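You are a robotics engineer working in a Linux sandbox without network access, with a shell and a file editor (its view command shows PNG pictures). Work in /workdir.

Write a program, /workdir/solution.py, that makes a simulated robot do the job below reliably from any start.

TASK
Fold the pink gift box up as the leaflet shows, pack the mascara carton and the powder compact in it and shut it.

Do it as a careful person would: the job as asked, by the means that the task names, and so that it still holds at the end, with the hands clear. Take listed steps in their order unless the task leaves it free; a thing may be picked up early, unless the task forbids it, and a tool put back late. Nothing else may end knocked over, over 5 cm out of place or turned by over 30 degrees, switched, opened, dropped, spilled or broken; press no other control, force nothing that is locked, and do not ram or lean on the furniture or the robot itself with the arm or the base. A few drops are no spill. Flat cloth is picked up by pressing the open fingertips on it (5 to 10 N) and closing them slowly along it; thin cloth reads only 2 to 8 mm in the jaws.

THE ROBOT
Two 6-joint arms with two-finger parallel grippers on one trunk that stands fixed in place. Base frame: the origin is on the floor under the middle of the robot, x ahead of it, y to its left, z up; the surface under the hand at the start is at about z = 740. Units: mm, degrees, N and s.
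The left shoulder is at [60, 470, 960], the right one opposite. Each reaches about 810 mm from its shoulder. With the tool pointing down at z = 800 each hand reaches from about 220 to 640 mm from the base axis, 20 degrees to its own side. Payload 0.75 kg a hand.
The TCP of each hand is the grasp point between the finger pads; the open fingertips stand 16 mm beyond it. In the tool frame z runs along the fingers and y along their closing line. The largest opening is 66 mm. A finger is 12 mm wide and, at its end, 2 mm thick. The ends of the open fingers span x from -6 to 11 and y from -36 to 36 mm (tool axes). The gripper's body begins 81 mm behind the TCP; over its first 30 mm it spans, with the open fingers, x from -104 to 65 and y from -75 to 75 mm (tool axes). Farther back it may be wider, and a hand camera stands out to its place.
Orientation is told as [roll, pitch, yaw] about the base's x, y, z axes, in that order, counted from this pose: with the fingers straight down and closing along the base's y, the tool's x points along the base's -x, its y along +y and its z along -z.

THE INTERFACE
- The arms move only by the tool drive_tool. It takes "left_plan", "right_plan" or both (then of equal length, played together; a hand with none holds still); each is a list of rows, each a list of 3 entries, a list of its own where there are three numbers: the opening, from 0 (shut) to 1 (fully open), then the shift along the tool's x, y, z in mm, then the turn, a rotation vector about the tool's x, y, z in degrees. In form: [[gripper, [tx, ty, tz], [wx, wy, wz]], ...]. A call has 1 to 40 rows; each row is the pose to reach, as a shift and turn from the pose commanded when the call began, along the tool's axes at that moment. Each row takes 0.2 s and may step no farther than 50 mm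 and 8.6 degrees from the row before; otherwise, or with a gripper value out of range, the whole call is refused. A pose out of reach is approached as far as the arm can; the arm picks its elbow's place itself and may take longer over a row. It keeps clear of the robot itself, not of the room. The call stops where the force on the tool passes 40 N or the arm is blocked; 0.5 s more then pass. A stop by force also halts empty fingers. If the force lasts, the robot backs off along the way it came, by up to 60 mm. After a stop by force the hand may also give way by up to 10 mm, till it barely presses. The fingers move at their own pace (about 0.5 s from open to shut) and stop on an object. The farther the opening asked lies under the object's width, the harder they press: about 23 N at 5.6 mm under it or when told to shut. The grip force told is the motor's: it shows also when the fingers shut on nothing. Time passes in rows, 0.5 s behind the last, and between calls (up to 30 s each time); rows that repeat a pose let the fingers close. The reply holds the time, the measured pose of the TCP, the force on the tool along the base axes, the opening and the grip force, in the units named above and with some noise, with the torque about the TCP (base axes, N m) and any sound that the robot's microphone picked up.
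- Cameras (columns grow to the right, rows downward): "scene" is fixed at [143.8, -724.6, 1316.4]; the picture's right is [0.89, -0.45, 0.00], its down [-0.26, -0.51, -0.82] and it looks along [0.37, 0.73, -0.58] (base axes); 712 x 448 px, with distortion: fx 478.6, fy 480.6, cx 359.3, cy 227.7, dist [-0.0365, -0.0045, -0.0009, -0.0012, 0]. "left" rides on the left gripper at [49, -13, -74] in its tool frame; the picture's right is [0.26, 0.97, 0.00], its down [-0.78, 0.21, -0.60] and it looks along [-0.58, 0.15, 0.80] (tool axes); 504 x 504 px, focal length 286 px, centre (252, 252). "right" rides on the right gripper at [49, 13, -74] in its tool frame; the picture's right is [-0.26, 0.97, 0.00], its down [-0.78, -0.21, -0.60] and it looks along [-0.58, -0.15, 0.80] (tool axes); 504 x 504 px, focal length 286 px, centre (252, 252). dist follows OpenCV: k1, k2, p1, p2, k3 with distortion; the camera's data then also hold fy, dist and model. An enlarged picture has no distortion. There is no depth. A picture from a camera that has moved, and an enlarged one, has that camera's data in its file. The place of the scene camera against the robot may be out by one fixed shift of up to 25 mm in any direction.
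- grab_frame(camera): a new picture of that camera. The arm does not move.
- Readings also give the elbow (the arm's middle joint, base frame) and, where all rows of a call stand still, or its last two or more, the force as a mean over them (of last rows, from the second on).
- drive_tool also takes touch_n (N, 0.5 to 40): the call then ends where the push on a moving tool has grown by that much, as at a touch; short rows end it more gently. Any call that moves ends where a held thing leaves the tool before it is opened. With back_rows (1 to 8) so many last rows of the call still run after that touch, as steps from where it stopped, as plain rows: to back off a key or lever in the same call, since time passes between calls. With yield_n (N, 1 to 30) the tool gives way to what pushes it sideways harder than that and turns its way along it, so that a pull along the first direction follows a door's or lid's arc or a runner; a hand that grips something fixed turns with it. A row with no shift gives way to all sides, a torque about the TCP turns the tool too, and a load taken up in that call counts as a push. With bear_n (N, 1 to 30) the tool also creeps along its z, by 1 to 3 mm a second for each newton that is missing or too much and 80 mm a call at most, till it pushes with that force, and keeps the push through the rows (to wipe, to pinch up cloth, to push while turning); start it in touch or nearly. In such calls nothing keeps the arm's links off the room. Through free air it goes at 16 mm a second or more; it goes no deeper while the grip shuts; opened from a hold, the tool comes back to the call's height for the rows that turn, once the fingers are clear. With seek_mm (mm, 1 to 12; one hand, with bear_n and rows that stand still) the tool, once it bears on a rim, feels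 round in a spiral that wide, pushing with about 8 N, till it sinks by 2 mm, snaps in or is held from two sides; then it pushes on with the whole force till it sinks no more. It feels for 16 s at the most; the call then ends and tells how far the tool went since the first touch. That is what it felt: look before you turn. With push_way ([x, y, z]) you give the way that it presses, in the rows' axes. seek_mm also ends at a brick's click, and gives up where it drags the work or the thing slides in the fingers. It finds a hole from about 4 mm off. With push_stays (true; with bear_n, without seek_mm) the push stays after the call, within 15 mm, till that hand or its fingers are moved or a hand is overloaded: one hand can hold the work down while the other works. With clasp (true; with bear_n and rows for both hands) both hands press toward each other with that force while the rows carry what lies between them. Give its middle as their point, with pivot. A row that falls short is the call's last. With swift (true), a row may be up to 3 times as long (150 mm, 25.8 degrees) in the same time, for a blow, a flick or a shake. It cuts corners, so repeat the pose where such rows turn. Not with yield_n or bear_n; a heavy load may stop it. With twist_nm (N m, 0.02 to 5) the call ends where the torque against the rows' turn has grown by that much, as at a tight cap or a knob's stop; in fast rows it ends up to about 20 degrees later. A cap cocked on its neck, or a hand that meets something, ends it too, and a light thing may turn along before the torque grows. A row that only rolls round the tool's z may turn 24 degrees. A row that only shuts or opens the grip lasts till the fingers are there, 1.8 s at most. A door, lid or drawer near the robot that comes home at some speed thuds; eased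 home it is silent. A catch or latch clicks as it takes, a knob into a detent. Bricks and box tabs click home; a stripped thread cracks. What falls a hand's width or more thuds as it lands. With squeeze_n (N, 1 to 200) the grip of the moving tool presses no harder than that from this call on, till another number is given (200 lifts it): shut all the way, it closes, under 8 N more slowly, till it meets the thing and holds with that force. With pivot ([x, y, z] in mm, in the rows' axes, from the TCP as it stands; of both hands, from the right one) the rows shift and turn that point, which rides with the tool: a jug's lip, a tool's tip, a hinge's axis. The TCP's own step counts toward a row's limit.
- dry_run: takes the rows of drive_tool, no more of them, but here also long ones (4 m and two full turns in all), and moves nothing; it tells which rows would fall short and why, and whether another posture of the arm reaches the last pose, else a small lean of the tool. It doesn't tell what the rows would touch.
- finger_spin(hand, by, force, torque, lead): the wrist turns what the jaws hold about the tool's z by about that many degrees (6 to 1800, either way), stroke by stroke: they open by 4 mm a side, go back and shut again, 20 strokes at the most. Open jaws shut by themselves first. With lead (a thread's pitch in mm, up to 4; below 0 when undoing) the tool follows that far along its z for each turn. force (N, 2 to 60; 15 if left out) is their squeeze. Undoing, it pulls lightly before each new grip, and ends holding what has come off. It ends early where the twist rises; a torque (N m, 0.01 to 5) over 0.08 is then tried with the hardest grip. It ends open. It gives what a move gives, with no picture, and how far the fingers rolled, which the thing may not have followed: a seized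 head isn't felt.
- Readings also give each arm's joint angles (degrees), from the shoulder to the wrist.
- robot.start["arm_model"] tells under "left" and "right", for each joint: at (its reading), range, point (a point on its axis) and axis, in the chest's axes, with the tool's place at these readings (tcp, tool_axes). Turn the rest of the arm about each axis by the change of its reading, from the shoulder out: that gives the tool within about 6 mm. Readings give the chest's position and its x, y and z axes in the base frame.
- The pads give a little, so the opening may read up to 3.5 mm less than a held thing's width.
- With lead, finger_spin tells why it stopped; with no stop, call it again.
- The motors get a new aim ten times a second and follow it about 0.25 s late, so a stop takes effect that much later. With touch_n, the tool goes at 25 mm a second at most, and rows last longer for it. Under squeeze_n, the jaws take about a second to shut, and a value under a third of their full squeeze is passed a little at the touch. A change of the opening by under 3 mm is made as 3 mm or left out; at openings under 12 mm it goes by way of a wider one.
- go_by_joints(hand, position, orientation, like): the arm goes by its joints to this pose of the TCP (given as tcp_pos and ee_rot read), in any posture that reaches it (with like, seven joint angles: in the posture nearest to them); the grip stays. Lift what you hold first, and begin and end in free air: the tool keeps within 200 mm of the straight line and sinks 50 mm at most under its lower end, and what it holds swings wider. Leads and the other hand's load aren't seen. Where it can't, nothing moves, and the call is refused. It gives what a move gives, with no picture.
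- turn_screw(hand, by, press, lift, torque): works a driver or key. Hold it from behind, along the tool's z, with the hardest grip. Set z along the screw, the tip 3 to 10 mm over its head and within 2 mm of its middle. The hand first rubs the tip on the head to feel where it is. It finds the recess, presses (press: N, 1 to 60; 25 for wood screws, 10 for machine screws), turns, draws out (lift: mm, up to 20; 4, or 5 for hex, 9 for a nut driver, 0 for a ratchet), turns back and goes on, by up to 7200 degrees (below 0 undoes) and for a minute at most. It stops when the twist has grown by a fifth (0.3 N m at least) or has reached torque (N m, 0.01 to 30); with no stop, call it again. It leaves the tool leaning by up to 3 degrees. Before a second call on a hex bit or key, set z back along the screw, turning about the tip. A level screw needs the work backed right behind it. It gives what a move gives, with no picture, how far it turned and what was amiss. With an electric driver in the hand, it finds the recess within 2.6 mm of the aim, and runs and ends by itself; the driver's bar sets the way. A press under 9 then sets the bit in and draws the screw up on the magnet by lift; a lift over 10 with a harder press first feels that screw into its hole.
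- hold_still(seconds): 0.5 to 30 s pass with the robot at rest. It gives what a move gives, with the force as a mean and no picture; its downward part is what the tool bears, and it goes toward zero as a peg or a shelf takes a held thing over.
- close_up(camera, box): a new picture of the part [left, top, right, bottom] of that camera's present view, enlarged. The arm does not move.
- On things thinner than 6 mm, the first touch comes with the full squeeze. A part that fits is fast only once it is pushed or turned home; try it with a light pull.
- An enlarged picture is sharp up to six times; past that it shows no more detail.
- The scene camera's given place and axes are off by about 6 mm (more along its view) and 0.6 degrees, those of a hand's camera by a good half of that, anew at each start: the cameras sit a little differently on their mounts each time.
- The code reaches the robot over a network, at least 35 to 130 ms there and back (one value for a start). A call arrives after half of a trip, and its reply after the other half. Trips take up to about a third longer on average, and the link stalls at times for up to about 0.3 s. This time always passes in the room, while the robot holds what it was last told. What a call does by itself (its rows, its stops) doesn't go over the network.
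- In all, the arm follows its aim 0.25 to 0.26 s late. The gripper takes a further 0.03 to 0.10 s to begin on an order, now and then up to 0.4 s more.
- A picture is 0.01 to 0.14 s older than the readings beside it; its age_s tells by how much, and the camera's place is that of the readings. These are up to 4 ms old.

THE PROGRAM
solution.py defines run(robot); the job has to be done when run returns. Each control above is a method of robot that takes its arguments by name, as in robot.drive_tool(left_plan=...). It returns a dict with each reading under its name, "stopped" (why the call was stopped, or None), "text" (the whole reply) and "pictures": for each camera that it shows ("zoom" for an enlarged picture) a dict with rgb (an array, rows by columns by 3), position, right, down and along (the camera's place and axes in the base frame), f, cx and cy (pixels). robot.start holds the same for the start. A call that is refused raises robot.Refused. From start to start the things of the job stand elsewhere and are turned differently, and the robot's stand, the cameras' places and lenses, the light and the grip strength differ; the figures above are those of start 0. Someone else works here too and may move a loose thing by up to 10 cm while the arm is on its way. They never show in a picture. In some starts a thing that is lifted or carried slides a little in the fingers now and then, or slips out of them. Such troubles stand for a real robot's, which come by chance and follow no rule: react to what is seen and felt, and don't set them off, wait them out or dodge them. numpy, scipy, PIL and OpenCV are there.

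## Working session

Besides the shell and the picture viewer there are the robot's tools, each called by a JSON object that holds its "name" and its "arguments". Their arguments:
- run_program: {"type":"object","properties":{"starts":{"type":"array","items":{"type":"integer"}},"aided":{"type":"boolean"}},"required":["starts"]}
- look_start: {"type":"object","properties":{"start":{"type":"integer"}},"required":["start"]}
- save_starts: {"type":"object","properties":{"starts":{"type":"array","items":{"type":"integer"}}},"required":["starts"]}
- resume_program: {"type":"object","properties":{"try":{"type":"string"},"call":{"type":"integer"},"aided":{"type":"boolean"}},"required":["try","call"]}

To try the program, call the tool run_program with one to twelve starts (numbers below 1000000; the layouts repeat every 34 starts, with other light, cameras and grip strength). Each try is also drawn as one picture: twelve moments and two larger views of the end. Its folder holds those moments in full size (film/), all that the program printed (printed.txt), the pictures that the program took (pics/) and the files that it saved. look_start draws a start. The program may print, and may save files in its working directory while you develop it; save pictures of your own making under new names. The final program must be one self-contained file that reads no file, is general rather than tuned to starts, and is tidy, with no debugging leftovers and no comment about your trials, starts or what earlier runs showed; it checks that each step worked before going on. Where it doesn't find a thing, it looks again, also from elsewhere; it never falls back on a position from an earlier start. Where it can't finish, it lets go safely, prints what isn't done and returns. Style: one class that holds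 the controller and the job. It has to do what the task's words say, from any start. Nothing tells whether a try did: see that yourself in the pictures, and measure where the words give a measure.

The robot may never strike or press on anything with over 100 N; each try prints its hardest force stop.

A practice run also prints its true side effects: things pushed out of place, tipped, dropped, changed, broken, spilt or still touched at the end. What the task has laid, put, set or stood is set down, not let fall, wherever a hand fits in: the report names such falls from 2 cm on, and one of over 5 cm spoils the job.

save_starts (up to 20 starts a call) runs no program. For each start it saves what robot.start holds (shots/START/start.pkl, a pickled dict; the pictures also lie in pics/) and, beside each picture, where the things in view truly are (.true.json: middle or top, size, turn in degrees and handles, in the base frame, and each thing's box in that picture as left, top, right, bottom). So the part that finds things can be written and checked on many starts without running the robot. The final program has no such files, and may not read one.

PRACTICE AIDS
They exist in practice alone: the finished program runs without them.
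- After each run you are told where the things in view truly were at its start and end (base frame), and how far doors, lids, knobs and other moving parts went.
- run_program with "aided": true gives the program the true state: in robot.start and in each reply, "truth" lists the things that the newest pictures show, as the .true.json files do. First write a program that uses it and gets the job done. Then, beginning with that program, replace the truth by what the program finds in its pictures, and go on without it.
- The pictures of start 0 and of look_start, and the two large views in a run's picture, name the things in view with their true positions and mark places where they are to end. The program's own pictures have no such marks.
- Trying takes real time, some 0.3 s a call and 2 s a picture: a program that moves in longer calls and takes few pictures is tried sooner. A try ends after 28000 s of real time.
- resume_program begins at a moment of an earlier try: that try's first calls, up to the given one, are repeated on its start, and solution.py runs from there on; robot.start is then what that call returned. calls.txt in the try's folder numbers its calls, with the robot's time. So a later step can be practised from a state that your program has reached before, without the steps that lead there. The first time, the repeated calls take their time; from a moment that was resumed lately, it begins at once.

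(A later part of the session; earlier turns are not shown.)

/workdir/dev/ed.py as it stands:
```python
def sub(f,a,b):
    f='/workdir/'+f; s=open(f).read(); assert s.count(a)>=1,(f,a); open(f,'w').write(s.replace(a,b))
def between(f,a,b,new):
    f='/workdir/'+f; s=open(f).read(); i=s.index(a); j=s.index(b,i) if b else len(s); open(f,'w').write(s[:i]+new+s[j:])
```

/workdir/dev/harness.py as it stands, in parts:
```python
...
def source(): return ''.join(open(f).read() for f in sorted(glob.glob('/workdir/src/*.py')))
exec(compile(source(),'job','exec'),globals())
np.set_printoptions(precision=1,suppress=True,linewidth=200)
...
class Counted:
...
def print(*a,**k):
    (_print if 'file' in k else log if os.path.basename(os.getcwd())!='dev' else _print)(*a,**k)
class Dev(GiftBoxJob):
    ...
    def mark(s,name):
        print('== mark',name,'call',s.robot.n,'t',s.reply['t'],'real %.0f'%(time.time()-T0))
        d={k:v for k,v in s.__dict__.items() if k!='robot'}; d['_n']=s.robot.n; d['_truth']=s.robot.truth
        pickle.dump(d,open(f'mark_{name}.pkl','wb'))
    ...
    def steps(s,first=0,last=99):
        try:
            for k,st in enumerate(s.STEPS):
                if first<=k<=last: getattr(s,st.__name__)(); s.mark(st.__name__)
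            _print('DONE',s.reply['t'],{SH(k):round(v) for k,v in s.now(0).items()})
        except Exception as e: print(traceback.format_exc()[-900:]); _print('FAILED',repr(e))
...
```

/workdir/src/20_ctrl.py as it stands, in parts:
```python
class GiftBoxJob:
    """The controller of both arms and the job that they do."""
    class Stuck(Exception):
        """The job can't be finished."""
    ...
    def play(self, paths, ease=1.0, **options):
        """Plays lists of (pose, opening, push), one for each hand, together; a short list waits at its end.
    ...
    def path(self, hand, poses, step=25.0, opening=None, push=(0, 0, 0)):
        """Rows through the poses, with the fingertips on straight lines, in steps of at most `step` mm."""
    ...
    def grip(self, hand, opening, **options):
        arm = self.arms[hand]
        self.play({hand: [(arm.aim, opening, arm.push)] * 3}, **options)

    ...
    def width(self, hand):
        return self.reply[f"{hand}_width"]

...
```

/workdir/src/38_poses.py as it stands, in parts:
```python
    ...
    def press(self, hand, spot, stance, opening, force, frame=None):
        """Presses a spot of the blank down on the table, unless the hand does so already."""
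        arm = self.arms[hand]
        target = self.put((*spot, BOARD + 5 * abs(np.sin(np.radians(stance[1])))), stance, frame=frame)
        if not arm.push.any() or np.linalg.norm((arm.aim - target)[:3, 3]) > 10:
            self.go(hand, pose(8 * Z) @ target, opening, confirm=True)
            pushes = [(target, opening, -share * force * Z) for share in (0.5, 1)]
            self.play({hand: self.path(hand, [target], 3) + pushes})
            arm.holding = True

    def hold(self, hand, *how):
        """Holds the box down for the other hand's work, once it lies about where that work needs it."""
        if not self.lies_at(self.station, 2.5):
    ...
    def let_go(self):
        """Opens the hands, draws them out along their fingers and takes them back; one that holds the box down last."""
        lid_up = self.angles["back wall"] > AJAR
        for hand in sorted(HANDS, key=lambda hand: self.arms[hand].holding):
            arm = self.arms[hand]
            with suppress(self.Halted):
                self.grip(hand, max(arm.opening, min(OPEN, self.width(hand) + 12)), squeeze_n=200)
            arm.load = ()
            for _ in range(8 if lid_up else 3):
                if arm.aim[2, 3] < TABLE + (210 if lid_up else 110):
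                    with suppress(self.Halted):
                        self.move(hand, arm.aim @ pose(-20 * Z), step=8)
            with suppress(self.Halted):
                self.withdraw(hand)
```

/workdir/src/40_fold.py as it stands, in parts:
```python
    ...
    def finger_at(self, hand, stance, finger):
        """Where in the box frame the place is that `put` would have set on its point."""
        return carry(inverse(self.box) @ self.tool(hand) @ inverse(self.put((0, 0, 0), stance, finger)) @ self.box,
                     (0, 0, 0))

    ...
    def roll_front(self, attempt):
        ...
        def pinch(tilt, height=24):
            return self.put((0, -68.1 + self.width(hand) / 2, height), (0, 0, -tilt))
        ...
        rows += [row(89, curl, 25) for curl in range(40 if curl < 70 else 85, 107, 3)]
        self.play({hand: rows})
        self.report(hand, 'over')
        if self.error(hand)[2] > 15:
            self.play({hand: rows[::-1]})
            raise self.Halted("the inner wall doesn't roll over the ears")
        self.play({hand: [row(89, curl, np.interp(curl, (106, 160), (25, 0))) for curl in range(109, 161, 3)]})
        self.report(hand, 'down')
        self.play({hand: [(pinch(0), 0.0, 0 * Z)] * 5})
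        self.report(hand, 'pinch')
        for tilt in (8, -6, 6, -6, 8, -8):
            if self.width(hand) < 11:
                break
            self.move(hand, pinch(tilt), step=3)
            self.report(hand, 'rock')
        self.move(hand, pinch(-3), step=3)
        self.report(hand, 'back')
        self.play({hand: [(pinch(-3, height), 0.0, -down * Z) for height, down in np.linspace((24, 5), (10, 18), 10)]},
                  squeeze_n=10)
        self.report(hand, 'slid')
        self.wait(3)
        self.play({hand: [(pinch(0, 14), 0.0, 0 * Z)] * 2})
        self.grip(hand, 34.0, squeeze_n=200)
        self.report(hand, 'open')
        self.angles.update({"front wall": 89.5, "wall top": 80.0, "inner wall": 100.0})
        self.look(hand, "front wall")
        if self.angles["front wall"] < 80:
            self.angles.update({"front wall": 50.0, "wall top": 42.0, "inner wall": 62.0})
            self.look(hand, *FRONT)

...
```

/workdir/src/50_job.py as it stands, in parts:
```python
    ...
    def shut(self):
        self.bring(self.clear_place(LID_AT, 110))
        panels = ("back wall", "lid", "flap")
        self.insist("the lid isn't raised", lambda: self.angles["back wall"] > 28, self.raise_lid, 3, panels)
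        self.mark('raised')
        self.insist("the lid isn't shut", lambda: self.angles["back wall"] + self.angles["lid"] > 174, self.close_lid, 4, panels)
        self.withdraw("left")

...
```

```bash
cd /workdir; cp -r src src_old057; python3 - <<'E'
import sys; sys.path.insert(0,'dev')
from ed import *
sub('src/40_fold.py','''        self.play({hand: [(pinch(0), 0.0, 0 * Z)] * 5})
''','''        self.play({hand: [(pinch(0), 0.0, 0 * Z)] * 5, "right": [(self.arms["right"].aim, 0.0, -16 * Z)]})
''')
sub('src/40_fold.py','''[(pinch(0, 14), 0.0, 0 * Z)] * 2})''','''[(pinch(0, self.finger_at(hand, (0, 0, 0), 0)[2] + 1), 0.0, 0 * Z)] * 2})''')
sub('src/38_poses.py','''            pushes = [(target, opening, -share * force * Z) for share in (0.5, 1)]
            self.play({hand: self.path(hand, [target], 3) + pushes})
            arm.holding = True
''','''            pushes = [(target, opening, -share * force * Z) for share in (0.5, 1)]
            self.play({hand: self.path(hand, [target], 3) + pushes})
            arm.holding = True
        elif arm.push[2] > 1 - force:
            self.play({hand: [(arm.aim, opening, -force * Z)] * 2})
''')
sub('src/38_poses.py','''            with suppress(self.Halted):
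                self.grip(hand, max(arm.opening, min(OPEN, self.width(hand) + 12)), squeeze_n=200)
''','''            with suppress(self.Halted):
                gripping = arm.opening < self.width(hand) - 3
                self.grip(hand, min(OPEN, self.width(hand) + 12) if gripping else arm.opening, squeeze_n=200)
''')
between('src/50_job.py','    STEPS = ',None,'''    STEPS = {lay_out: "finding the box and laying it out", fold_sides: "folding the side walls up",
             fold_ears: "folding the ears in", fold_front: "folding the front wall",
             fold_lid_flaps: "folding the lid's wings and flap", pack_both: "packing the box", shut: "shutting the box"}

    def work(self, step):
        """Does one step; where a move is halted, lets go and takes the step up again from what is done of it."""
        for _ in range(3):
            try:
                return step(self)
            except self.Halted as reason:
                print(f"{self.STEPS[step]}: {reason}")
                self.let_go()
        raise self.Stuck("its moves were halted again and again")

    def run(self):
        steps = list(self.STEPS)
        for done, step in enumerate(steps):
            try:
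                self.work(step)
                self.mark(step.__name__)
            except (self.Stuck, self.robot.Refused) as reason:
                with suppress(self.robot.Refused):
                    self.let_go()
                print(f"Stopped because {reason}. Not done: {'; '.join(self.STEPS[left] for left in steps[done:])}.")
                return
        print("The box is folded, packed and shut.")


def run(robot):
    GiftBoxJob(robot).run()
''')
sub('dev/harness.py','''if first<=k<=last: getattr(s,st.__name__)(); s.mark(st.__name__)''','''if first<=k<=last: s.work(st); s.mark(st.__name__)''')
sub('dev/harness.py','''exec(compile(source(),'job','exec'),globals())''','''exec(compile(source(),'job','exec'),globals()); del run''')
E
cat > solution.py <<'E'
import sys; sys.path.insert(0,'/workdir/dev')
from harness import *
def run(robot): Dev(Counted(robot)).steps(0,9)
E
cd dev; python3 -c "import harness"; cat p5.py | head -30
```

```text
from plan import *
j=mapped(sys.argv[1]); j.survey=lambda:0; j.map_table=lambda p:0; t0=time.time()
j.steps(0,int(sys.argv[2])); print(time.time()-t0,{k:v[:2,3] for k,v in j.things.items()})
```

```bash
cd /workdir; python3 - <<'E'
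import sys; sys.path.insert(0,'dev')
from ed import *
sub('src/38_poses.py','''                gripping = arm.opening < self.width(hand) - 3
                self.grip(hand, min(OPEN, self.width(hand) + 12) if gripping else arm.opening, squeeze_n=200)
''','''                self.grip(hand, max(arm.opening, min(OPEN, self.width(hand) + 12) * (not arm.holding)), squeeze_n=200)
''')
E
cd dev; timeout 500 python3 p5.py 038_start22 9 2>&1 | tail -8
```

```text
== fold_lid_flaps 2516 
near mascara carton 1 [0. 0.] 0.0 (0, 0, 0)
near powder compact 1 [0. 0.] 0 (60, 0, 0)
== pack_both 2719 
== raised 3064 
== shut 3299 
DONE 0.0 {}
14.28451919555664 {'mascara carton': array([388.,  57.]), 'powder compact': array([388., 106.])}
```

{"name": "run_program", "arguments": {"starts": [75,81,94,88,90,83,91,89,76,80], "aided": true}}

```text
start 75: the program ran to its end; ended at 862 s after 433 calls; force stops 0; side effects: none; picture: runs/058_start75/film.png
truly, at the start (base frame, mm): pink gift box middle [349.0, -140.0, 741.0], turned 173.0 degrees; mascara carton middle [576.0, 140.0, 749.0], turned 120.0 degrees; pink gift box inside top [348.0, -141.0, 743.0], turned 173.0 degrees; powder compact middle [418.0, 94.0, 749.0], turned -113.0 degrees; pink gift box inner wall middle [369.0, 15.0, 741.0], turned to -0.0 degrees (shut 90.0, open 0.0); pink gift box wall top middle [365.0, -15.0, 741.0], turned to -0.0 degrees (shut 90.0, open 0.0); pink gift box front wall middle [361.0, -46.0, 741.0], turned to -0.0 degrees (shut 90.0, open 0.0); pink gift box back wall middle [337.0, -233.0, 741.0], turned to -0.0 degrees (shut 90.0, open 0.0); pink gift box right side middle [240.0, -126.0, 741.0], turned to -0.0 degrees (shut 90.0, open 0.0); pink gift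 box right front ear middle [252.0, -34.0, 741.0], turned to -0.0 degrees (shut 90.0, open 0.0); pink gift box right back ear middle [229.0, -217.0, 741.0], turned to 0.0 degrees (shut 90.0, open 0.0); pink gift box left side middle [457.0, -153.0, 741.0], turned to -0.0 degrees (shut 90.0, open 0.0); gold flat bead middle [356.0, 310.0, 750.0], turned -90.0 degrees; pink gift box left back ear middle [445.0, -245.0, 741.0], turned to 0.0 degrees (shut 90.0, open 0.0); yellow square bead middle [406.0, 310.0, 752.0], turned -90.0 degrees; pink gift box left front ear middle [469.0, -62.0, 741.0], turned to -0.0 degrees (shut 90.0, open 0.0)
truly, at the end (base frame, mm): pink gift box middle [380.0, 94.0, 742.0], turned 180.0 degrees; mascara carton middle [672.0, 126.0, 749.0], turned 120.0 degrees; pink gift box inside top [380.0, 93.0, 743.0], turned 180.0 degrees; pink gift box left side middle [461.0, 94.0, 769.0], turned to 89.6 degrees (shut 90.0, open 0.0); pink gift box wall top middle [380.0, 158.0, 796.0], turned to 92.4 degrees (shut 90.0, open 0.0); pink gift box inner wall middle [380.0, 154.0, 769.0], turned to 86.8 degrees (shut 90.0, open 0.0); bag charm leaflet middle [665.0, 460.0, 873.0], turned -90.0 degrees; pink gift box left back ear middle [432.0, 31.0, 769.0], turned to 89.0 degrees (shut 90.0, open 0.0); pink gift box lid flap middle [379.0, -161.0, 762.0], turned to 61.6 degrees (shut 90.0, open 0.0); pink gift box right lid wing middle [305.0, -92.0, 762.0], turned to 96.0 degrees (shut 90.0, open 0.0); gold flat bead middle [356.0, 310.0, 750.0], turned -90.0 degrees; pink gift box lid middle [379.0, -89.0, 742.0], turned to 0.0 degrees (shut 90.0, open 0.0); teal round bead middle [356.0, 360.0, 753.0], turned -90.0 degrees; pink gift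 box left lid wing middle [454.0, -92.0, 762.0], turned to 98.2 degrees (shut 90.0, open 0.0); pink gift box back wall middle [380.0, 0.0, 742.0], turned to -0.0 degrees (shut 90.0, open 0.0); pink gift box right side middle [299.0, 95.0, 769.0], turned to 91.3 degrees (shut 90.0, open 0.0)
truly, parts that move: pink gift box inner wall turns from 90 (shut) to 0 (open) degrees: -0 at the start, -0 to 107.4 on the way, 86.8 at the end; pink gift box wall top turns from 90 (shut) to 0 (open) degrees: -0 at the start, -0 to 93.7 on the way, 92.4 at the end; pink gift box front wall turns from 90 (shut) to 0 (open) degrees: -0 at the start, -0 to 90.4 on the way, 89.5 at the end; pink gift box back wall turns from 90 (shut) to 0 (open) degrees: -0 at the start, -0.4 to 2.5 on the way, -0 at the end; pink gift box right side turns from 90 (shut) to 0 (open) degrees: -0 at the start, -0 to 159 on the way, 91.3 at the end; pink gift box right front ear turns from 90 (shut) to 0 (open) degrees: -0 at the start, -71.9 to 150.9 on the way, 89.6 at the end; pink gift box right back ear turns from 90 (shut) to 0 (open) degrees: 0 at the start, -71.9 to 149.9 on the way, 87.6 at the end; pink gift box left side turns from 90 (shut) to 0 (open) degrees: -0 at the start, -0 to 159.3 on the way, 89.6 at the end
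FAILED Stuck('the mascara carton is out of reach')

start 81: the program ran to its end; ended at 1155 s after 586 calls; force stops 0; side effects: none; picture: runs/058_start81/film.png
truly, at the start (base frame, mm): pink gift box middle [480.0, -159.0, 741.0], turned -173.0 degrees; mascara carton middle [567.0, 86.0, 749.0], turned 170.0 degrees; pink gift box inside top [480.0, -161.0, 743.0], turned -173.0 degrees; powder compact middle [446.0, 130.0, 749.0], turned 54.0 degrees; pink gift box right side middle [372.0, -173.0, 741.0], turned to -0.0 degrees (shut 90.0, open 0.0); pink gift box right back ear middle [384.0, -265.0, 741.0], turned to 0.0 degrees (shut 90.0, open 0.0); pink gift box right front ear middle [360.0, -82.0, 741.0], turned to -0.0 degrees (shut 90.0, open 0.0); pink gift box back wall middle [492.0, -253.0, 741.0], turned to -0.0 degrees (shut 90.0, open 0.0); pink gift box front wall middle [468.0, -66.0, 741.0], turned to -0.0 degrees (shut 90.0, open 0.0); pink gift box wall top middle [464.0, -35.0, 741.0], turned to -0.0 degrees (shut 90.0, open 0.0); pink gift box right lid wing middle [408.0, -357.0, 741.0], turned to 0.0 degrees (shut 90.0, open 0.0); pink gift box inner wall middle [460.0, -5.0, 741.0], turned to -0.0 degrees (shut 90.0, open 0.0); pink gift box lid middle [504.0, -341.0, 741.0], turned to -0.0 degrees (shut 90.0, open 0.0); gold flat bead middle [406.0, 310.0, 750.0], turned -90.0 degrees; pink gift box left side middle [588.0, -145.0, 741.0], turned to -0.0 degrees (shut 90.0, open 0.0); pink gift box left back ear middle [600.0, -237.0, 741.0], turned to 0.0 degrees (shut 90.0, open 0.0)
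truly, at the end (base frame, mm): pink gift box middle [394.0, 3.0, 741.0], turned 180.0 degrees; gold flat bead middle [406.0, 310.0, 750.0], turned -90.0 degrees; teal round bead middle [406.0, 360.0, 753.0], turned -90.0 degrees; yellow square bead middle [456.0, 310.0, 752.0], turned -90.0 degrees; white round bead middle [456.0, 360.0, 753.0], turned -90.0 degrees; pink gift box wall top middle [394.0, 66.0, 797.0], turned to 87.8 degrees (shut 90.0, open 0.0); pink square bead middle [506.0, 310.0, 752.0], turned -90.0 degrees; pink gift box front wall middle [394.0, 70.0, 769.0], turned to 89.5 degrees (shut 90.0, open 0.0); charm ring middle [506.0, 360.0, 762.0], turned -90.0 degrees; pink gift box inner wall middle [394.0, 63.0, 770.0], turned to 91.4 degrees (shut 90.0, open 0.0); pink gift box back wall middle [393.0, -65.0, 769.0], turned to 87.8 degrees (shut 90.0, open 0.0); charm pin middle [476.0, 460.0, 813.0], turned -90.0 degrees; pink gift box lid flap middle [394.0, 58.0, 771.0], turned to 86.3 degrees (shut 90.0, open 0.0); pink gift box lid middle [394.0, -4.0, 795.0], turned to 93.5 degrees (shut 90.0, open 0.0); pink gift box right lid wing middle [318.0, -1.0, 775.0], turned to 94.8 degrees (shut 90.0, open 0.0); pink gift box right side middle [313.0, 3.0, 769.0], turned to 91.3 degrees (shut 90.0, open 0.0)
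truly, parts that move: pink gift box right side turns from 90 (shut) to 0 (open) degrees: -0 at the start, -0 to 158.7 on the way, 91.3 at the end; pink gift box right back ear turns from 90 (shut) to 0 (open) degrees: 0 at the start, -70.9 to 149.1 on the way, 89.5 at the end; pink gift box right front ear turns from 90 (shut) to 0 (open) degrees: -0 at the start, -71 to 149.4 on the way, 89.6 at the end; pink gift box back wall turns from 90 (shut) to 0 (open) degrees: -0 at the start, -0.8 to 90.5 on the way, 87.8 at the end; pink gift box front wall turns from 90 (shut) to 0 (open) degrees: -0 at the start, -0 to 90.4 on the way, 89.5 at the end; pink gift box wall top turns from 90 (shut) to 0 (open) degrees: -0 at the start, -0 to 97.5 on the way, 87.8 at the end; pink gift box right lid wing turns from 90 (shut) to 0 (open) degrees: 0 at the start, 0 to 165.9 on the way, 94.8 at the end; pink gift box inner wall turns from 90 (shut) to 0 (open) degrees: -0 at the start, -0 to 110 on the way, 91.4 at the end
DONE 1155.2 {'ns': 91, 'nbe': 90, 'nfe': 90, 'bw': 88, 'fw': 96, 'wt': 88, 'nw': 95, 'iw': 91, 'lid': 94, 'fs': 91, 'fbe': 90, 'flap': 86, 'ffe': 90}

start 94: the program ran to its end; ended at 843 s after 444 calls; force stops 2, the hardest at 48 N; side effects: giftbox is still touched; picture: runs/058_start94/film.png
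truly, at the start (base frame, mm): pink gift box middle [402.0, -263.0, 741.0], turned 160.0 degrees; mascara carton middle [445.0, 82.0, 749.0], turned 180.0 degrees; pink gift box inside top [401.0, -264.0, 743.0], turned 160.0 degrees; powder compact middle [297.0, 9.0, 749.0], turned 60.0 degrees; pink gift box left back ear middle [473.0, -387.0, 741.0], turned to 0.0 degrees (shut 90.0, open 0.0); pink gift box left lid wing middle [431.0, -471.0, 741.0], turned to 0.0 degrees (shut 90.0, open 0.0); pink gift box back wall middle [370.0, -352.0, 741.0], turned to -0.0 degrees (shut 90.0, open 0.0); pink gift box lid middle [340.0, -435.0, 741.0], turned to -0.0 degrees (shut 90.0, open 0.0); pink gift box left side middle [505.0, -300.0, 741.0], turned to -0.0 degrees (shut 90.0, open 0.0); pink gift box lid flap middle [312.0, -515.0, 741.0], turned to 0.0 degrees (shut 90.0, open 0.0); pink bottle cap middle [461.0, -615.0, 758.0], turned -90.0 degrees; gift box leaflet middle [706.0, -289.0, 873.0], turned -74.0 degrees; purple bottle cap middle [396.0, -615.0, 758.0], turned -90.0 degrees; pink gift box right back ear middle [268.0, -313.0, 741.0], turned to 0.0 degrees (shut 90.0, open 0.0); pink gift box right lid wing middle [247.0, -405.0, 741.0], turned to 0.0 degrees (shut 90.0, open 0.0); pink gift box left front ear middle [536.0, -212.0, 741.0], turned to -0.0 degrees (shut 90.0, open 0.0)
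truly, at the end (base frame, mm): pink gift box middle [386.0, -46.0, 741.0], turned 176.0 degrees; mascara carton middle [513.0, 155.0, 749.0], turned 180.0 degrees; pink gift box inside top [386.0, -48.0, 743.0], turned 176.0 degrees; powder compact middle [585.0, 162.0, 749.0], turned -59.0 degrees; pink gift box back wall middle [380.0, -141.0, 742.0], turned to 0.0 degrees (shut 90.0, open 0.0); pink gift box left back ear middle [437.0, -114.0, 772.0], turned to 88.0 degrees (shut 90.0, open 0.0); pink gift box right back ear middle [328.0, -107.0, 772.0], turned to 87.8 degrees (shut 90.0, open 0.0); pink gift box left side middle [470.0, -52.0, 769.0], turned to 84.8 degrees (shut 90.0, open 0.0); pink gift box right side middle [302.0, -41.0, 769.0], turned to 84.8 degrees (shut 90.0, open 0.0); pink gift box lid middle [375.0, -229.0, 742.0], turned to -0.0 degrees (shut 90.0, open 0.0); pink gift box left front ear middle [445.0, 14.0, 772.0], turned to 88.8 degrees (shut 90.0, open 0.0); pink gift box right front ear middle [336.0, 21.0, 772.0], turned to 87.6 degrees (shut 90.0, open 0.0); pink gift box front wall middle [392.0, 47.0, 747.0], turned to 11.2 degrees (shut 90.0, open 0.0); pink gift box left lid wing middle [472.0, -239.0, 742.0], turned to 0.0 degrees (shut 90.0, open 0.0); pink gift box right lid wing middle [277.0, -226.0, 742.0], turned to 0.0 degrees (shut 90.0, open 0.0); pink gift box inner wall middle [394.0, 70.0, 786.0], turned to 6.1 degrees (shut 90.0, open 0.0)
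truly, parts that move: pink gift box left back ear turns from 90 (shut) to 0 (open) degrees: 0 at the start, -70.6 to 150.6 on the way, 88 at the end; pink gift box left lid wing turns from 90 (shut) to 0 (open) degrees: 0 at the start, 0 to 0.1 on the way, 0 at the end; pink gift box back wall turns from 90 (shut) to 0 (open) degrees: -0 at the start, -0 to 0.1 on the way, 0 at the end; pink gift box lid turns from 90 (shut) to 0 (open) degrees: -0 at the start, -0.1 to -0 on the way, -0 at the end; pink gift box left side turns from 90 (shut) to 0 (open) degrees: -0 at the start, -0 to 158.7 on the way, 84.8 at the end; pink gift box lid flap turns from 90 (shut) to 0 (open) degrees: 0 at the start, 0 to 0.1 on the way, 0.1 at the end; pink gift box right back ear turns from 90 (shut) to 0 (open) degrees: 0 at the start, -66.1 to 150 on the way, 87.8 at the end; pink gift box right lid wing turns from 90 (shut) to 0 (open) degrees: 0 at the start, 0 to 0.1 on the way, 0 at the end
FAILED Stuck("the inner wall's tabs aren't in their slots")

start 88: the program ran to its end; ended at 1090 s after 557 calls; force stops 0; side effects: none; picture: runs/058_start88/film.png
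truly, at the start (base frame, mm): pink gift box middle [414.0, -19.0, 741.0], turned 152.0 degrees; mascara carton middle [403.0, 320.0, 749.0], turned 153.0 degrees; pink gift box inside top [413.0, -21.0, 743.0], turned 152.0 degrees; powder compact middle [276.0, 198.0, 749.0], turned -86.0 degrees; pink gift box right back ear middle [275.0, -50.0, 741.0], turned to 0.0 degrees (shut 90.0, open 0.0); pink gift box right lid wing middle [241.0, -139.0, 741.0], turned to 0.0 degrees (shut 90.0, open 0.0); pink gift box right front ear middle [360.0, 114.0, 741.0], turned to -0.0 degrees (shut 90.0, open 0.0); pink gift box back wall middle [370.0, -103.0, 741.0], turned to -0.0 degrees (shut 90.0, open 0.0); pink gift box right side middle [317.0, 32.0, 741.0], turned to -0.0 degrees (shut 90.0, open 0.0); pink gift box lid middle [329.0, -181.0, 741.0], turned to -0.0 degrees (shut 90.0, open 0.0); pink gift box inner wall middle [486.0, 119.0, 741.0], turned to -0.0 degrees (shut 90.0, open 0.0); pink gift box wall top middle [472.0, 92.0, 741.0], turned to -0.0 degrees (shut 90.0, open 0.0); gold flat bead middle [356.0, 410.0, 750.0], turned -90.0 degrees; yellow square bead middle [406.0, 410.0, 752.0], turned -90.0 degrees; pink gift box front wall middle [458.0, 65.0, 741.0], turned to -0.0 degrees (shut 90.0, open 0.0); pink gift box lid flap middle [290.0, -256.0, 741.0], turned to 0.0 degrees (shut 90.0, open 0.0)
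truly, at the end (base frame, mm): pink gift box middle [391.0, 5.0, 741.0], turned -180.0 degrees; pink gift box inside top [391.0, 4.0, 743.0], turned -180.0 degrees; gold flat bead middle [356.0, 410.0, 750.0], turned -90.0 degrees; yellow square bead middle [406.0, 410.0, 752.0], turned -90.0 degrees; teal bottle cap middle [331.0, -465.0, 758.0], turned -90.0 degrees; pink gift box wall top middle [391.0, 69.0, 797.0], turned to 87.6 degrees (shut 90.0, open 0.0); teal round bead middle [356.0, 460.0, 753.0], turned -90.0 degrees; purple bottle cap middle [396.0, -465.0, 758.0], turned -90.0 degrees; pink square bead middle [456.0, 410.0, 752.0], turned -90.0 degrees; white round bead middle [406.0, 460.0, 753.0], turned -90.0 degrees; pink gift box front wall middle [391.0, 72.0, 769.0], turned to 89.5 degrees (shut 90.0, open 0.0); pink gift box back wall middle [391.0, -62.0, 769.0], turned to 87.8 degrees (shut 90.0, open 0.0); pink gift box inner wall middle [391.0, 65.0, 770.0], turned to 91.6 degrees (shut 90.0, open 0.0); pink gift box lid flap middle [391.0, 61.0, 770.0], turned to 85.9 degrees (shut 90.0, open 0.0); charm ring middle [456.0, 460.0, 762.0], turned -90.0 degrees; pink bottle cap middle [461.0, -465.0, 758.0], turned -90.0 degrees
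truly, parts that move: pink gift box right back ear turns from 90 (shut) to 0 (open) degrees: 0 at the start, -69.4 to 150.8 on the way, 89.5 at the end; pink gift box right lid wing turns from 90 (shut) to 0 (open) degrees: 0 at the start, 0 to 161.7 on the way, 95.2 at the end; pink gift box right front ear turns from 90 (shut) to 0 (open) degrees: -0 at the start, -69.4 to 149 on the way, 89.6 at the end; pink gift box back wall turns from 90 (shut) to 0 (open) degrees: -0 at the start, -0.8 to 90.5 on the way, 87.8 at the end; pink gift box right side turns from 90 (shut) to 0 (open) degrees: -0 at the start, -0 to 158.2 on the way, 91.3 at the end; pink gift box lid turns from 90 (shut) to 0 (open) degrees: -0 at the start, -0.1 to 93.9 on the way, 93.9 at the end; pink gift box inner wall turns from 90 (shut) to 0 (open) degrees: -0 at the start, -0 to 108.7 on the way, 91.6 at the end; pink gift box wall top turns from 90 (shut) to 0 (open) degrees: -0 at the start, -0 to 98.5 on the way, 87.6 at the end
DONE 1089.9 {'nbe': 90, 'nw': 95, 'nfe': 90, 'bw': 88, 'ns': 91, 'lid': 94, 'iw': 92, 'wt': 88, 'fw': 96, 'flap': 86, 'fs': 91, 'ffe': 90, 'fbe': 90}

start 90: the program ran to its end; ended at 1044 s after 509 calls; force stops 0; side effects: none; picture: runs/058_start90/film.png
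truly, at the start (base frame, mm): pink gift box middle [246.0, 44.0, 741.0], turned -173.0 degrees; mascara carton middle [479.0, 247.0, 749.0], turned 98.0 degrees; pink gift box inside top [246.0, 43.0, 743.0], turned -173.0 degrees; powder compact middle [334.0, 294.0, 749.0], turned -16.0 degrees; pink gift box back wall middle [257.0, -49.0, 741.0], turned to -0.0 degrees (shut 90.0, open 0.0); pink gift box left side middle [354.0, 57.0, 741.0], turned to -0.0 degrees (shut 90.0, open 0.0); pink gift box left back ear middle [365.0, -35.0, 741.0], turned to 0.0 degrees (shut 90.0, open 0.0); pink gift box front wall middle [235.0, 138.0, 741.0], turned to -0.0 degrees (shut 90.0, open 0.0); pink gift box left front ear middle [343.0, 149.0, 741.0], turned to -0.0 degrees (shut 90.0, open 0.0); pink gift box lid middle [267.0, -138.0, 741.0], turned to -0.0 degrees (shut 90.0, open 0.0); pink gift box wall top middle [231.0, 169.0, 741.0], turned to -0.0 degrees (shut 90.0, open 0.0); pink gift box right back ear middle [149.0, -60.0, 741.0], turned to 0.0 degrees (shut 90.0, open 0.0); pink gift box left lid wing middle [364.0, -129.0, 741.0], turned to 0.0 degrees (shut 90.0, open 0.0); pink gift box inner wall middle [228.0, 199.0, 741.0], turned to -0.0 degrees (shut 90.0, open 0.0); pink gift box right lid wing middle [171.0, -152.0, 741.0], turned to 0.0 degrees (shut 90.0, open 0.0); gold flat bead middle [306.0, 460.0, 750.0], turned -90.0 degrees
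truly, at the end (base frame, mm): pink gift box middle [391.0, 3.0, 741.0], turned -180.0 degrees; pink gift box inside top [391.0, 1.0, 743.0], turned -180.0 degrees; teal bottle cap middle [281.0, -415.0, 758.0], turned -90.0 degrees; purple bottle cap middle [346.0, -415.0, 758.0], turned -90.0 degrees; pink bottle cap middle [411.0, -415.0, 758.0], turned -90.0 degrees; pink gift box wall top middle [391.0, 66.0, 796.0], turned to 91.2 degrees (shut 90.0, open 0.0); gold flat bead middle [306.0, 460.0, 750.0], turned -90.0 degrees; yellow square bead middle [356.0, 460.0, 752.0], turned -90.0 degrees; purple perfume bottle middle [281.0, -485.0, 771.0], turned -90.0 degrees; pink perfume bottle middle [346.0, -485.0, 771.0], turned -90.0 degrees; pink square bead middle [406.0, 460.0, 752.0], turned -90.0 degrees; pink gift box front wall middle [391.0, 70.0, 769.0], turned to 89.5 degrees (shut 90.0, open 0.0); pink gift box back wall middle [392.0, -65.0, 769.0], turned to 87.8 degrees (shut 90.0, open 0.0); teal perfume bottle middle [411.0, -485.0, 771.0], turned -90.0 degrees; pink gift box inner wall middle [391.0, 63.0, 769.0], turned to 88.1 degrees (shut 90.0, open 0.0); pink gift box lid flap middle [391.0, 58.0, 770.0], turned to 86.1 degrees (shut 90.0, open 0.0)
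truly, parts that move: pink gift box back wall turns from 90 (shut) to 0 (open) degrees: -0 at the start, -0.8 to 90.5 on the way, 87.8 at the end; pink gift box left side turns from 90 (shut) to 0 (open) degrees: -0 at the start, -0 to 160 on the way, 89.7 at the end; pink gift box left back ear turns from 90 (shut) to 0 (open) degrees: 0 at the start, -75 to 152.5 on the way, 89.5 at the end; pink gift box front wall turns from 90 (shut) to 0 (open) degrees: -0 at the start, -0 to 90.4 on the way, 89.5 at the end; pink gift box left front ear turns from 90 (shut) to 0 (open) degrees: -0 at the start, -75 to 152.9 on the way, 89.6 at the end; pink gift box lid turns from 90 (shut) to 0 (open) degrees: -0 at the start, -0.2 to 93.7 on the way, 93.7 at the end; pink gift box wall top turns from 90 (shut) to 0 (open) degrees: -0 at the start, -0 to 97.4 on the way, 91.2 at the end; pink gift box right back ear turns from 90 (shut) to 0 (open) degrees: 0 at the start, -70.9 to 151.8 on the way, 89.5 at the end
DONE 1043.9 {'bw': 88, 'fs': 90, 'fbe': 90, 'fw': 97, 'ffe': 90, 'lid': 94, 'wt': 91, 'nbe': 90, 'iw': 88, 'nw': 98, 'flap': 86, 'ns': 91, 'nfe': 90}

start 83: the program ran to its end; ended at 1166 s after 618 calls; force stops 0; side effects: none; picture: runs/058_start83/film.png
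truly, at the start (base frame, mm): pink gift box middle [502.0, -239.0, 741.0], turned 146.0 degrees; mascara carton middle [347.0, 141.0, 749.0], turned -86.0 degrees; pink gift box inside top [501.0, -240.0, 743.0], turned 146.0 degrees; powder compact middle [404.0, 56.0, 749.0], turned -100.0 degrees; pink gift box right back ear middle [360.0, -253.0, 741.0], turned to 0.0 degrees (shut 90.0, open 0.0); pink gift box right side middle [412.0, -177.0, 741.0], turned to -0.0 degrees (shut 90.0, open 0.0); pink gift box right lid wing middle [316.0, -337.0, 741.0], turned to 0.0 degrees (shut 90.0, open 0.0); pink gift box back wall middle [449.0, -316.0, 741.0], turned to -0.0 degrees (shut 90.0, open 0.0); pink gift box right front ear middle [465.0, -101.0, 741.0], turned to -0.0 degrees (shut 90.0, open 0.0); pink gift box lid middle [398.0, -390.0, 741.0], turned to -0.0 degrees (shut 90.0, open 0.0); pink gift box front wall middle [555.0, -161.0, 741.0], turned to -0.0 degrees (shut 90.0, open 0.0); pink gift box wall top middle [573.0, -136.0, 741.0], turned to -0.0 degrees (shut 90.0, open 0.0); pink gift box lid flap middle [351.0, -459.0, 741.0], turned to 0.0 degrees (shut 90.0, open 0.0); pink gift box left back ear middle [540.0, -377.0, 741.0], turned to 0.0 degrees (shut 90.0, open 0.0); pink gift box left side middle [592.0, -301.0, 741.0], turned to -0.0 degrees (shut 90.0, open 0.0); pink gift box left lid wing middle [477.0, -447.0, 741.0], turned to 0.0 degrees (shut 90.0, open 0.0)
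truly, at the end (base frame, mm): pink gift box middle [390.0, 3.0, 741.0], turned -179.0 degrees; pink gift box inside top [390.0, 1.0, 743.0], turned -179.0 degrees; gold flat bead middle [456.0, 310.0, 750.0], turned -90.0 degrees; teal round bead middle [456.0, 360.0, 753.0], turned -90.0 degrees; pink gift box wall top middle [389.0, 67.0, 797.0], turned to 84.8 degrees (shut 90.0, open 0.0); yellow square bead middle [506.0, 310.0, 752.0], turned -90.0 degrees; pink gift box front wall middle [389.0, 70.0, 769.0], turned to 89.5 degrees (shut 90.0, open 0.0); white round bead middle [506.0, 360.0, 753.0], turned -90.0 degrees; pink gift box back wall middle [391.0, -65.0, 769.0], turned to 87.8 degrees (shut 90.0, open 0.0); pink gift box inner wall middle [389.0, 63.0, 770.0], turned to 94.4 degrees (shut 90.0, open 0.0); pink gift box lid flap middle [389.0, 58.0, 769.0], turned to 85.6 degrees (shut 90.0, open 0.0); pink square bead middle [556.0, 310.0, 752.0], turned -90.0 degrees; pink gift box lid middle [390.0, -4.0, 794.0], turned to 94.2 degrees (shut 90.0, open 0.0); charm pin middle [526.0, 460.0, 813.0], turned -90.0 degrees; charm ring middle [556.0, 360.0, 762.0], turned -90.0 degrees; pink gift box right lid wing middle [315.0, -3.0, 774.0], turned to 95.5 degrees (shut 90.0, open 0.0)
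truly, parts that move: pink gift box right back ear turns from 90 (shut) to 0 (open) degrees: 0 at the start, -69.4 to 149.3 on the way, 89.5 at the end; pink gift box right side turns from 90 (shut) to 0 (open) degrees: -0 at the start, -0 to 158.2 on the way, 90.9 at the end; pink gift box right lid wing turns from 90 (shut) to 0 (open) degrees: 0 at the start, 0 to 163 on the way, 95.5 at the end; pink gift box back wall turns from 90 (shut) to 0 (open) degrees: -0 at the start, -0.5 to 90.5 on the way, 87.8 at the end; pink gift box right front ear turns from 90 (shut) to 0 (open) degrees: -0 at the start, -69.4 to 148.8 on the way, 89.6 at the end; pink gift box lid turns from 90 (shut) to 0 (open) degrees: -0 at the start, -0.1 to 94.2 on the way, 94.2 at the end; pink gift box front wall turns from 90 (shut) to 0 (open) degrees: -0 at the start, -0 to 90.4 on the way, 89.5 at the end; pink gift box wall top turns from 90 (shut) to 0 (open) degrees: -0 at the start, -0 to 97.5 on the way, 84.8 at the end
DONE 1165.6 {'nbe': 90, 'ns': 91, 'nw': 96, 'bw': 88, 'nfe': 90, 'lid': 94, 'fw': 97, 'wt': 85, 'flap': 86, 'fbe': 90, 'fs': 91, 'iw': 94, 'ffe': 90}

start 91: the program ran to its end; ended at 1250 s after 628 calls; force stops 0; side effects: none; picture: runs/058_start91/film.png
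truly, at the start (base frame, mm): pink gift box middle [453.0, -105.0, 741.0], turned 124.0 degrees; mascara carton middle [627.0, 163.0, 749.0], turned -5.0 degrees; pink gift box inside top [451.0, -106.0, 743.0], turned 124.0 degrees; powder compact middle [348.0, 150.0, 749.0], turned -143.0 degrees; nail buffer block middle [302.0, 920.0, 785.0], turned -90.0 degrees; pink gift box right lid wing middle [244.0, -128.0, 741.0], turned to 0.0 degrees (shut 90.0, open 0.0); pink gift box right back ear middle [315.0, -66.0, 741.0], turned to 0.0 degrees (shut 90.0, open 0.0); pink gift box lid middle [301.0, -207.0, 741.0], turned to -0.0 degrees (shut 90.0, open 0.0); pink gift box back wall middle [375.0, -158.0, 741.0], turned to -0.0 degrees (shut 90.0, open 0.0); pink gift box right side middle [392.0, -14.0, 741.0], turned to -0.0 degrees (shut 90.0, open 0.0); pink gift box lid flap middle [231.0, -254.0, 741.0], turned to 0.0 degrees (shut 90.0, open 0.0); pink polish bottle middle [302.0, 990.0, 775.0], turned -90.0 degrees; pink gift box left lid wing middle [353.0, -290.0, 741.0], turned to 0.0 degrees (shut 90.0, open 0.0); pink gift box left back ear middle [437.0, -247.0, 741.0], turned to 0.0 degrees (shut 90.0, open 0.0); pink gift box right front ear middle [469.0, 37.0, 741.0], turned to -0.0 degrees (shut 90.0, open 0.0); pink gift box left side middle [514.0, -196.0, 741.0], turned to -0.0 degrees (shut 90.0, open 0.0)
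truly, at the end (base frame, mm): pink gift box middle [394.0, -3.0, 741.0], turned 180.0 degrees; gold flat bead middle [406.0, 360.0, 750.0], turned -90.0 degrees; teal round bead middle [406.0, 410.0, 753.0], turned -90.0 degrees; yellow square bead middle [456.0, 360.0, 752.0], turned -90.0 degrees; pink gift box wall top middle [394.0, 61.0, 797.0], turned to 84.1 degrees (shut 90.0, open 0.0); white round bead middle [456.0, 410.0, 753.0], turned -90.0 degrees; pink gift box front wall middle [394.0, 64.0, 769.0], turned to 89.5 degrees (shut 90.0, open 0.0); pink square bead middle [506.0, 360.0, 752.0], turned -90.0 degrees; pink gift box back wall middle [394.0, -71.0, 769.0], turned to 87.8 degrees (shut 90.0, open 0.0); pink gift box inner wall middle [394.0, 57.0, 770.0], turned to 95.1 degrees (shut 90.0, open 0.0); pink gift box lid flap middle [394.0, 52.0, 771.0], turned to 86.4 degrees (shut 90.0, open 0.0); charm ring middle [506.0, 410.0, 762.0], turned -90.0 degrees; teal bottle cap middle [381.0, -515.0, 758.0], turned -90.0 degrees; pink gift box lid middle [394.0, -10.0, 795.0], turned to 93.4 degrees (shut 90.0, open 0.0); pink gift box right lid wing middle [319.0, -7.0, 775.0], turned to 94.5 degrees (shut 90.0, open 0.0); pink gift box right side middle [313.0, -3.0, 769.0], turned to 91.3 degrees (shut 90.0, open 0.0)
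truly, parts that move: pink gift box right lid wing turns from 90 (shut) to 0 (open) degrees: 0 at the start, 0 to 161.1 on the way, 94.5 at the end; pink gift box right back ear turns from 90 (shut) to 0 (open) degrees: 0 at the start, -70.2 to 150.4 on the way, 89.5 at the end; pink gift box lid turns from 90 (shut) to 0 (open) degrees: -0 at the start, -0.2 to 93.4 on the way, 93.4 at the end; pink gift box back wall turns from 90 (shut) to 0 (open) degrees: -0 at the start, -0.4 to 90.5 on the way, 87.8 at the end; pink gift box right side turns from 90 (shut) to 0 (open) degrees: -0 at the start, -0 to 158.5 on the way, 91.3 at the end; pink gift box lid flap turns from 90 (shut) to 0 (open) degrees: 0 at the start, 0 to 106.5 on the way, 86.4 at the end; pink gift box left lid wing turns from 90 (shut) to 0 (open) degrees: 0 at the start, 0 to 162.4 on the way, 94.8 at the end; pink gift box left back ear turns from 90 (shut) to 0 (open) degrees: 0 at the start, -72 to 151.4 on the way, 89.5 at the end
DONE 1250.1 {'nw': 94, 'nbe': 90, 'lid': 93, 'bw': 88, 'ns': 91, 'flap': 86, 'fw': 90, 'fbe': 90, 'nfe': 90, 'fs': 91, 'wt': 84, 'iw': 95, 'ffe': 90}

start 89: the program ran to its end; ended at 1089 s after 546 calls; force stops 0; side effects: none; picture: runs/058_start89/film.png
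truly, at the start (base frame, mm): pink gift box middle [343.0, -153.0, 741.0], turned -177.0 degrees; mascara carton middle [471.0, 90.0, 749.0], turned 92.0 degrees; pink gift box inside top [343.0, -155.0, 743.0], turned -177.0 degrees; powder compact middle [277.0, 156.0, 749.0], turned -163.0 degrees; pink gift box inner wall middle [335.0, 3.0, 741.0], turned to -0.0 degrees (shut 90.0, open 0.0); pink gift box wall top middle [337.0, -28.0, 741.0], turned to -0.0 degrees (shut 90.0, open 0.0); pink gift box front wall middle [338.0, -59.0, 741.0], turned to -0.0 degrees (shut 90.0, open 0.0); pink gift box left front ear middle [447.0, -55.0, 741.0], turned to -0.0 degrees (shut 90.0, open 0.0); pink gift box back wall middle [347.0, -247.0, 741.0], turned to -0.0 degrees (shut 90.0, open 0.0); pink gift box right front ear middle [229.0, -66.0, 741.0], turned to -0.0 degrees (shut 90.0, open 0.0); pink gift box left back ear middle [456.0, -240.0, 741.0], turned to 0.0 degrees (shut 90.0, open 0.0); pink gift box left side middle [452.0, -148.0, 741.0], turned to -0.0 degrees (shut 90.0, open 0.0); pink gift box lid middle [352.0, -336.0, 741.0], turned to -0.0 degrees (shut 90.0, open 0.0); pink gift box right back ear middle [238.0, -251.0, 741.0], turned to 0.0 degrees (shut 90.0, open 0.0); pink gift box right side middle [234.0, -158.0, 741.0], turned to -0.0 degrees (shut 90.0, open 0.0); pink gift box left lid wing middle [449.0, -334.0, 741.0], turned to 0.0 degrees (shut 90.0, open 0.0)
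truly, at the end (base frame, mm): pink gift box middle [339.0, 3.0, 741.0], turned -180.0 degrees; pink gift box inside top [339.0, 2.0, 743.0], turned -180.0 degrees; gold flat bead middle [356.0, 310.0, 750.0], turned -90.0 degrees; teal round bead middle [356.0, 360.0, 753.0], turned -90.0 degrees; yellow square bead middle [406.0, 310.0, 752.0], turned -90.0 degrees; white round bead middle [406.0, 360.0, 753.0], turned -90.0 degrees; pink square bead middle [456.0, 310.0, 752.0], turned -90.0 degrees; charm ring middle [456.0, 360.0, 762.0], turned -90.0 degrees; pink gift box wall top middle [338.0, 67.0, 797.0], turned to 87.8 degrees (shut 90.0, open 0.0); charm pin middle [426.0, 460.0, 813.0], turned -90.0 degrees; pink gift box front wall middle [338.0, 70.0, 769.0], turned to 89.5 degrees (shut 90.0, open 0.0); pink gift box back wall middle [339.0, -64.0, 769.0], turned to 87.8 degrees (shut 90.0, open 0.0); pink gift box inner wall middle [338.0, 63.0, 770.0], turned to 91.4 degrees (shut 90.0, open 0.0); pink gift box lid flap middle [338.0, 59.0, 770.0], turned to 85.9 degrees (shut 90.0, open 0.0); pink gift box lid middle [339.0, -4.0, 795.0], turned to 93.9 degrees (shut 90.0, open 0.0); pink gift box right lid wing middle [264.0, -2.0, 774.0], turned to 95.3 degrees (shut 90.0, open 0.0)
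truly, parts that move: pink gift box inner wall turns from 90 (shut) to 0 (open) degrees: -0 at the start, -1.4 to 110.3 on the way, 91.4 at the end; pink gift box wall top turns from 90 (shut) to 0 (open) degrees: -0 at the start, -0 to 98.1 on the way, 87.8 at the end; pink gift box front wall turns from 90 (shut) to 0 (open) degrees: -0 at the start, -0 to 90.4 on the way, 89.5 at the end; pink gift box left front ear turns from 90 (shut) to 0 (open) degrees: -0 at the start, -71.4 to 153.7 on the way, 89.6 at the end; pink gift box back wall turns from 90 (shut) to 0 (open) degrees: -0 at the start, -0.9 to 90.5 on the way, 87.8 at the end; pink gift box right front ear turns from 90 (shut) to 0 (open) degrees: -0 at the start, -69.2 to 149.6 on the way, 89.6 at the end; pink gift box left back ear turns from 90 (shut) to 0 (open) degrees: 0 at the start, -71.3 to 150.2 on the way, 89.5 at the end; pink gift box left side turns from 90 (shut) to 0 (open) degrees: -0 at the start, -0 to 158.9 on the way, 91.3 at the end
DONE 1088.7 {'iw': 91, 'wt': 88, 'fw': 96, 'ffe': 90, 'bw': 88, 'nfe': 90, 'fbe': 90, 'fs': 91, 'lid': 94, 'nbe': 90, 'ns': 91, 'nw': 95, 'flap': 86}

start 76: the program ran to its end; ended at 1130 s after 584 calls; force stops 1, the hardest at 40 N; side effects: none; picture: runs/058_start76/film.png
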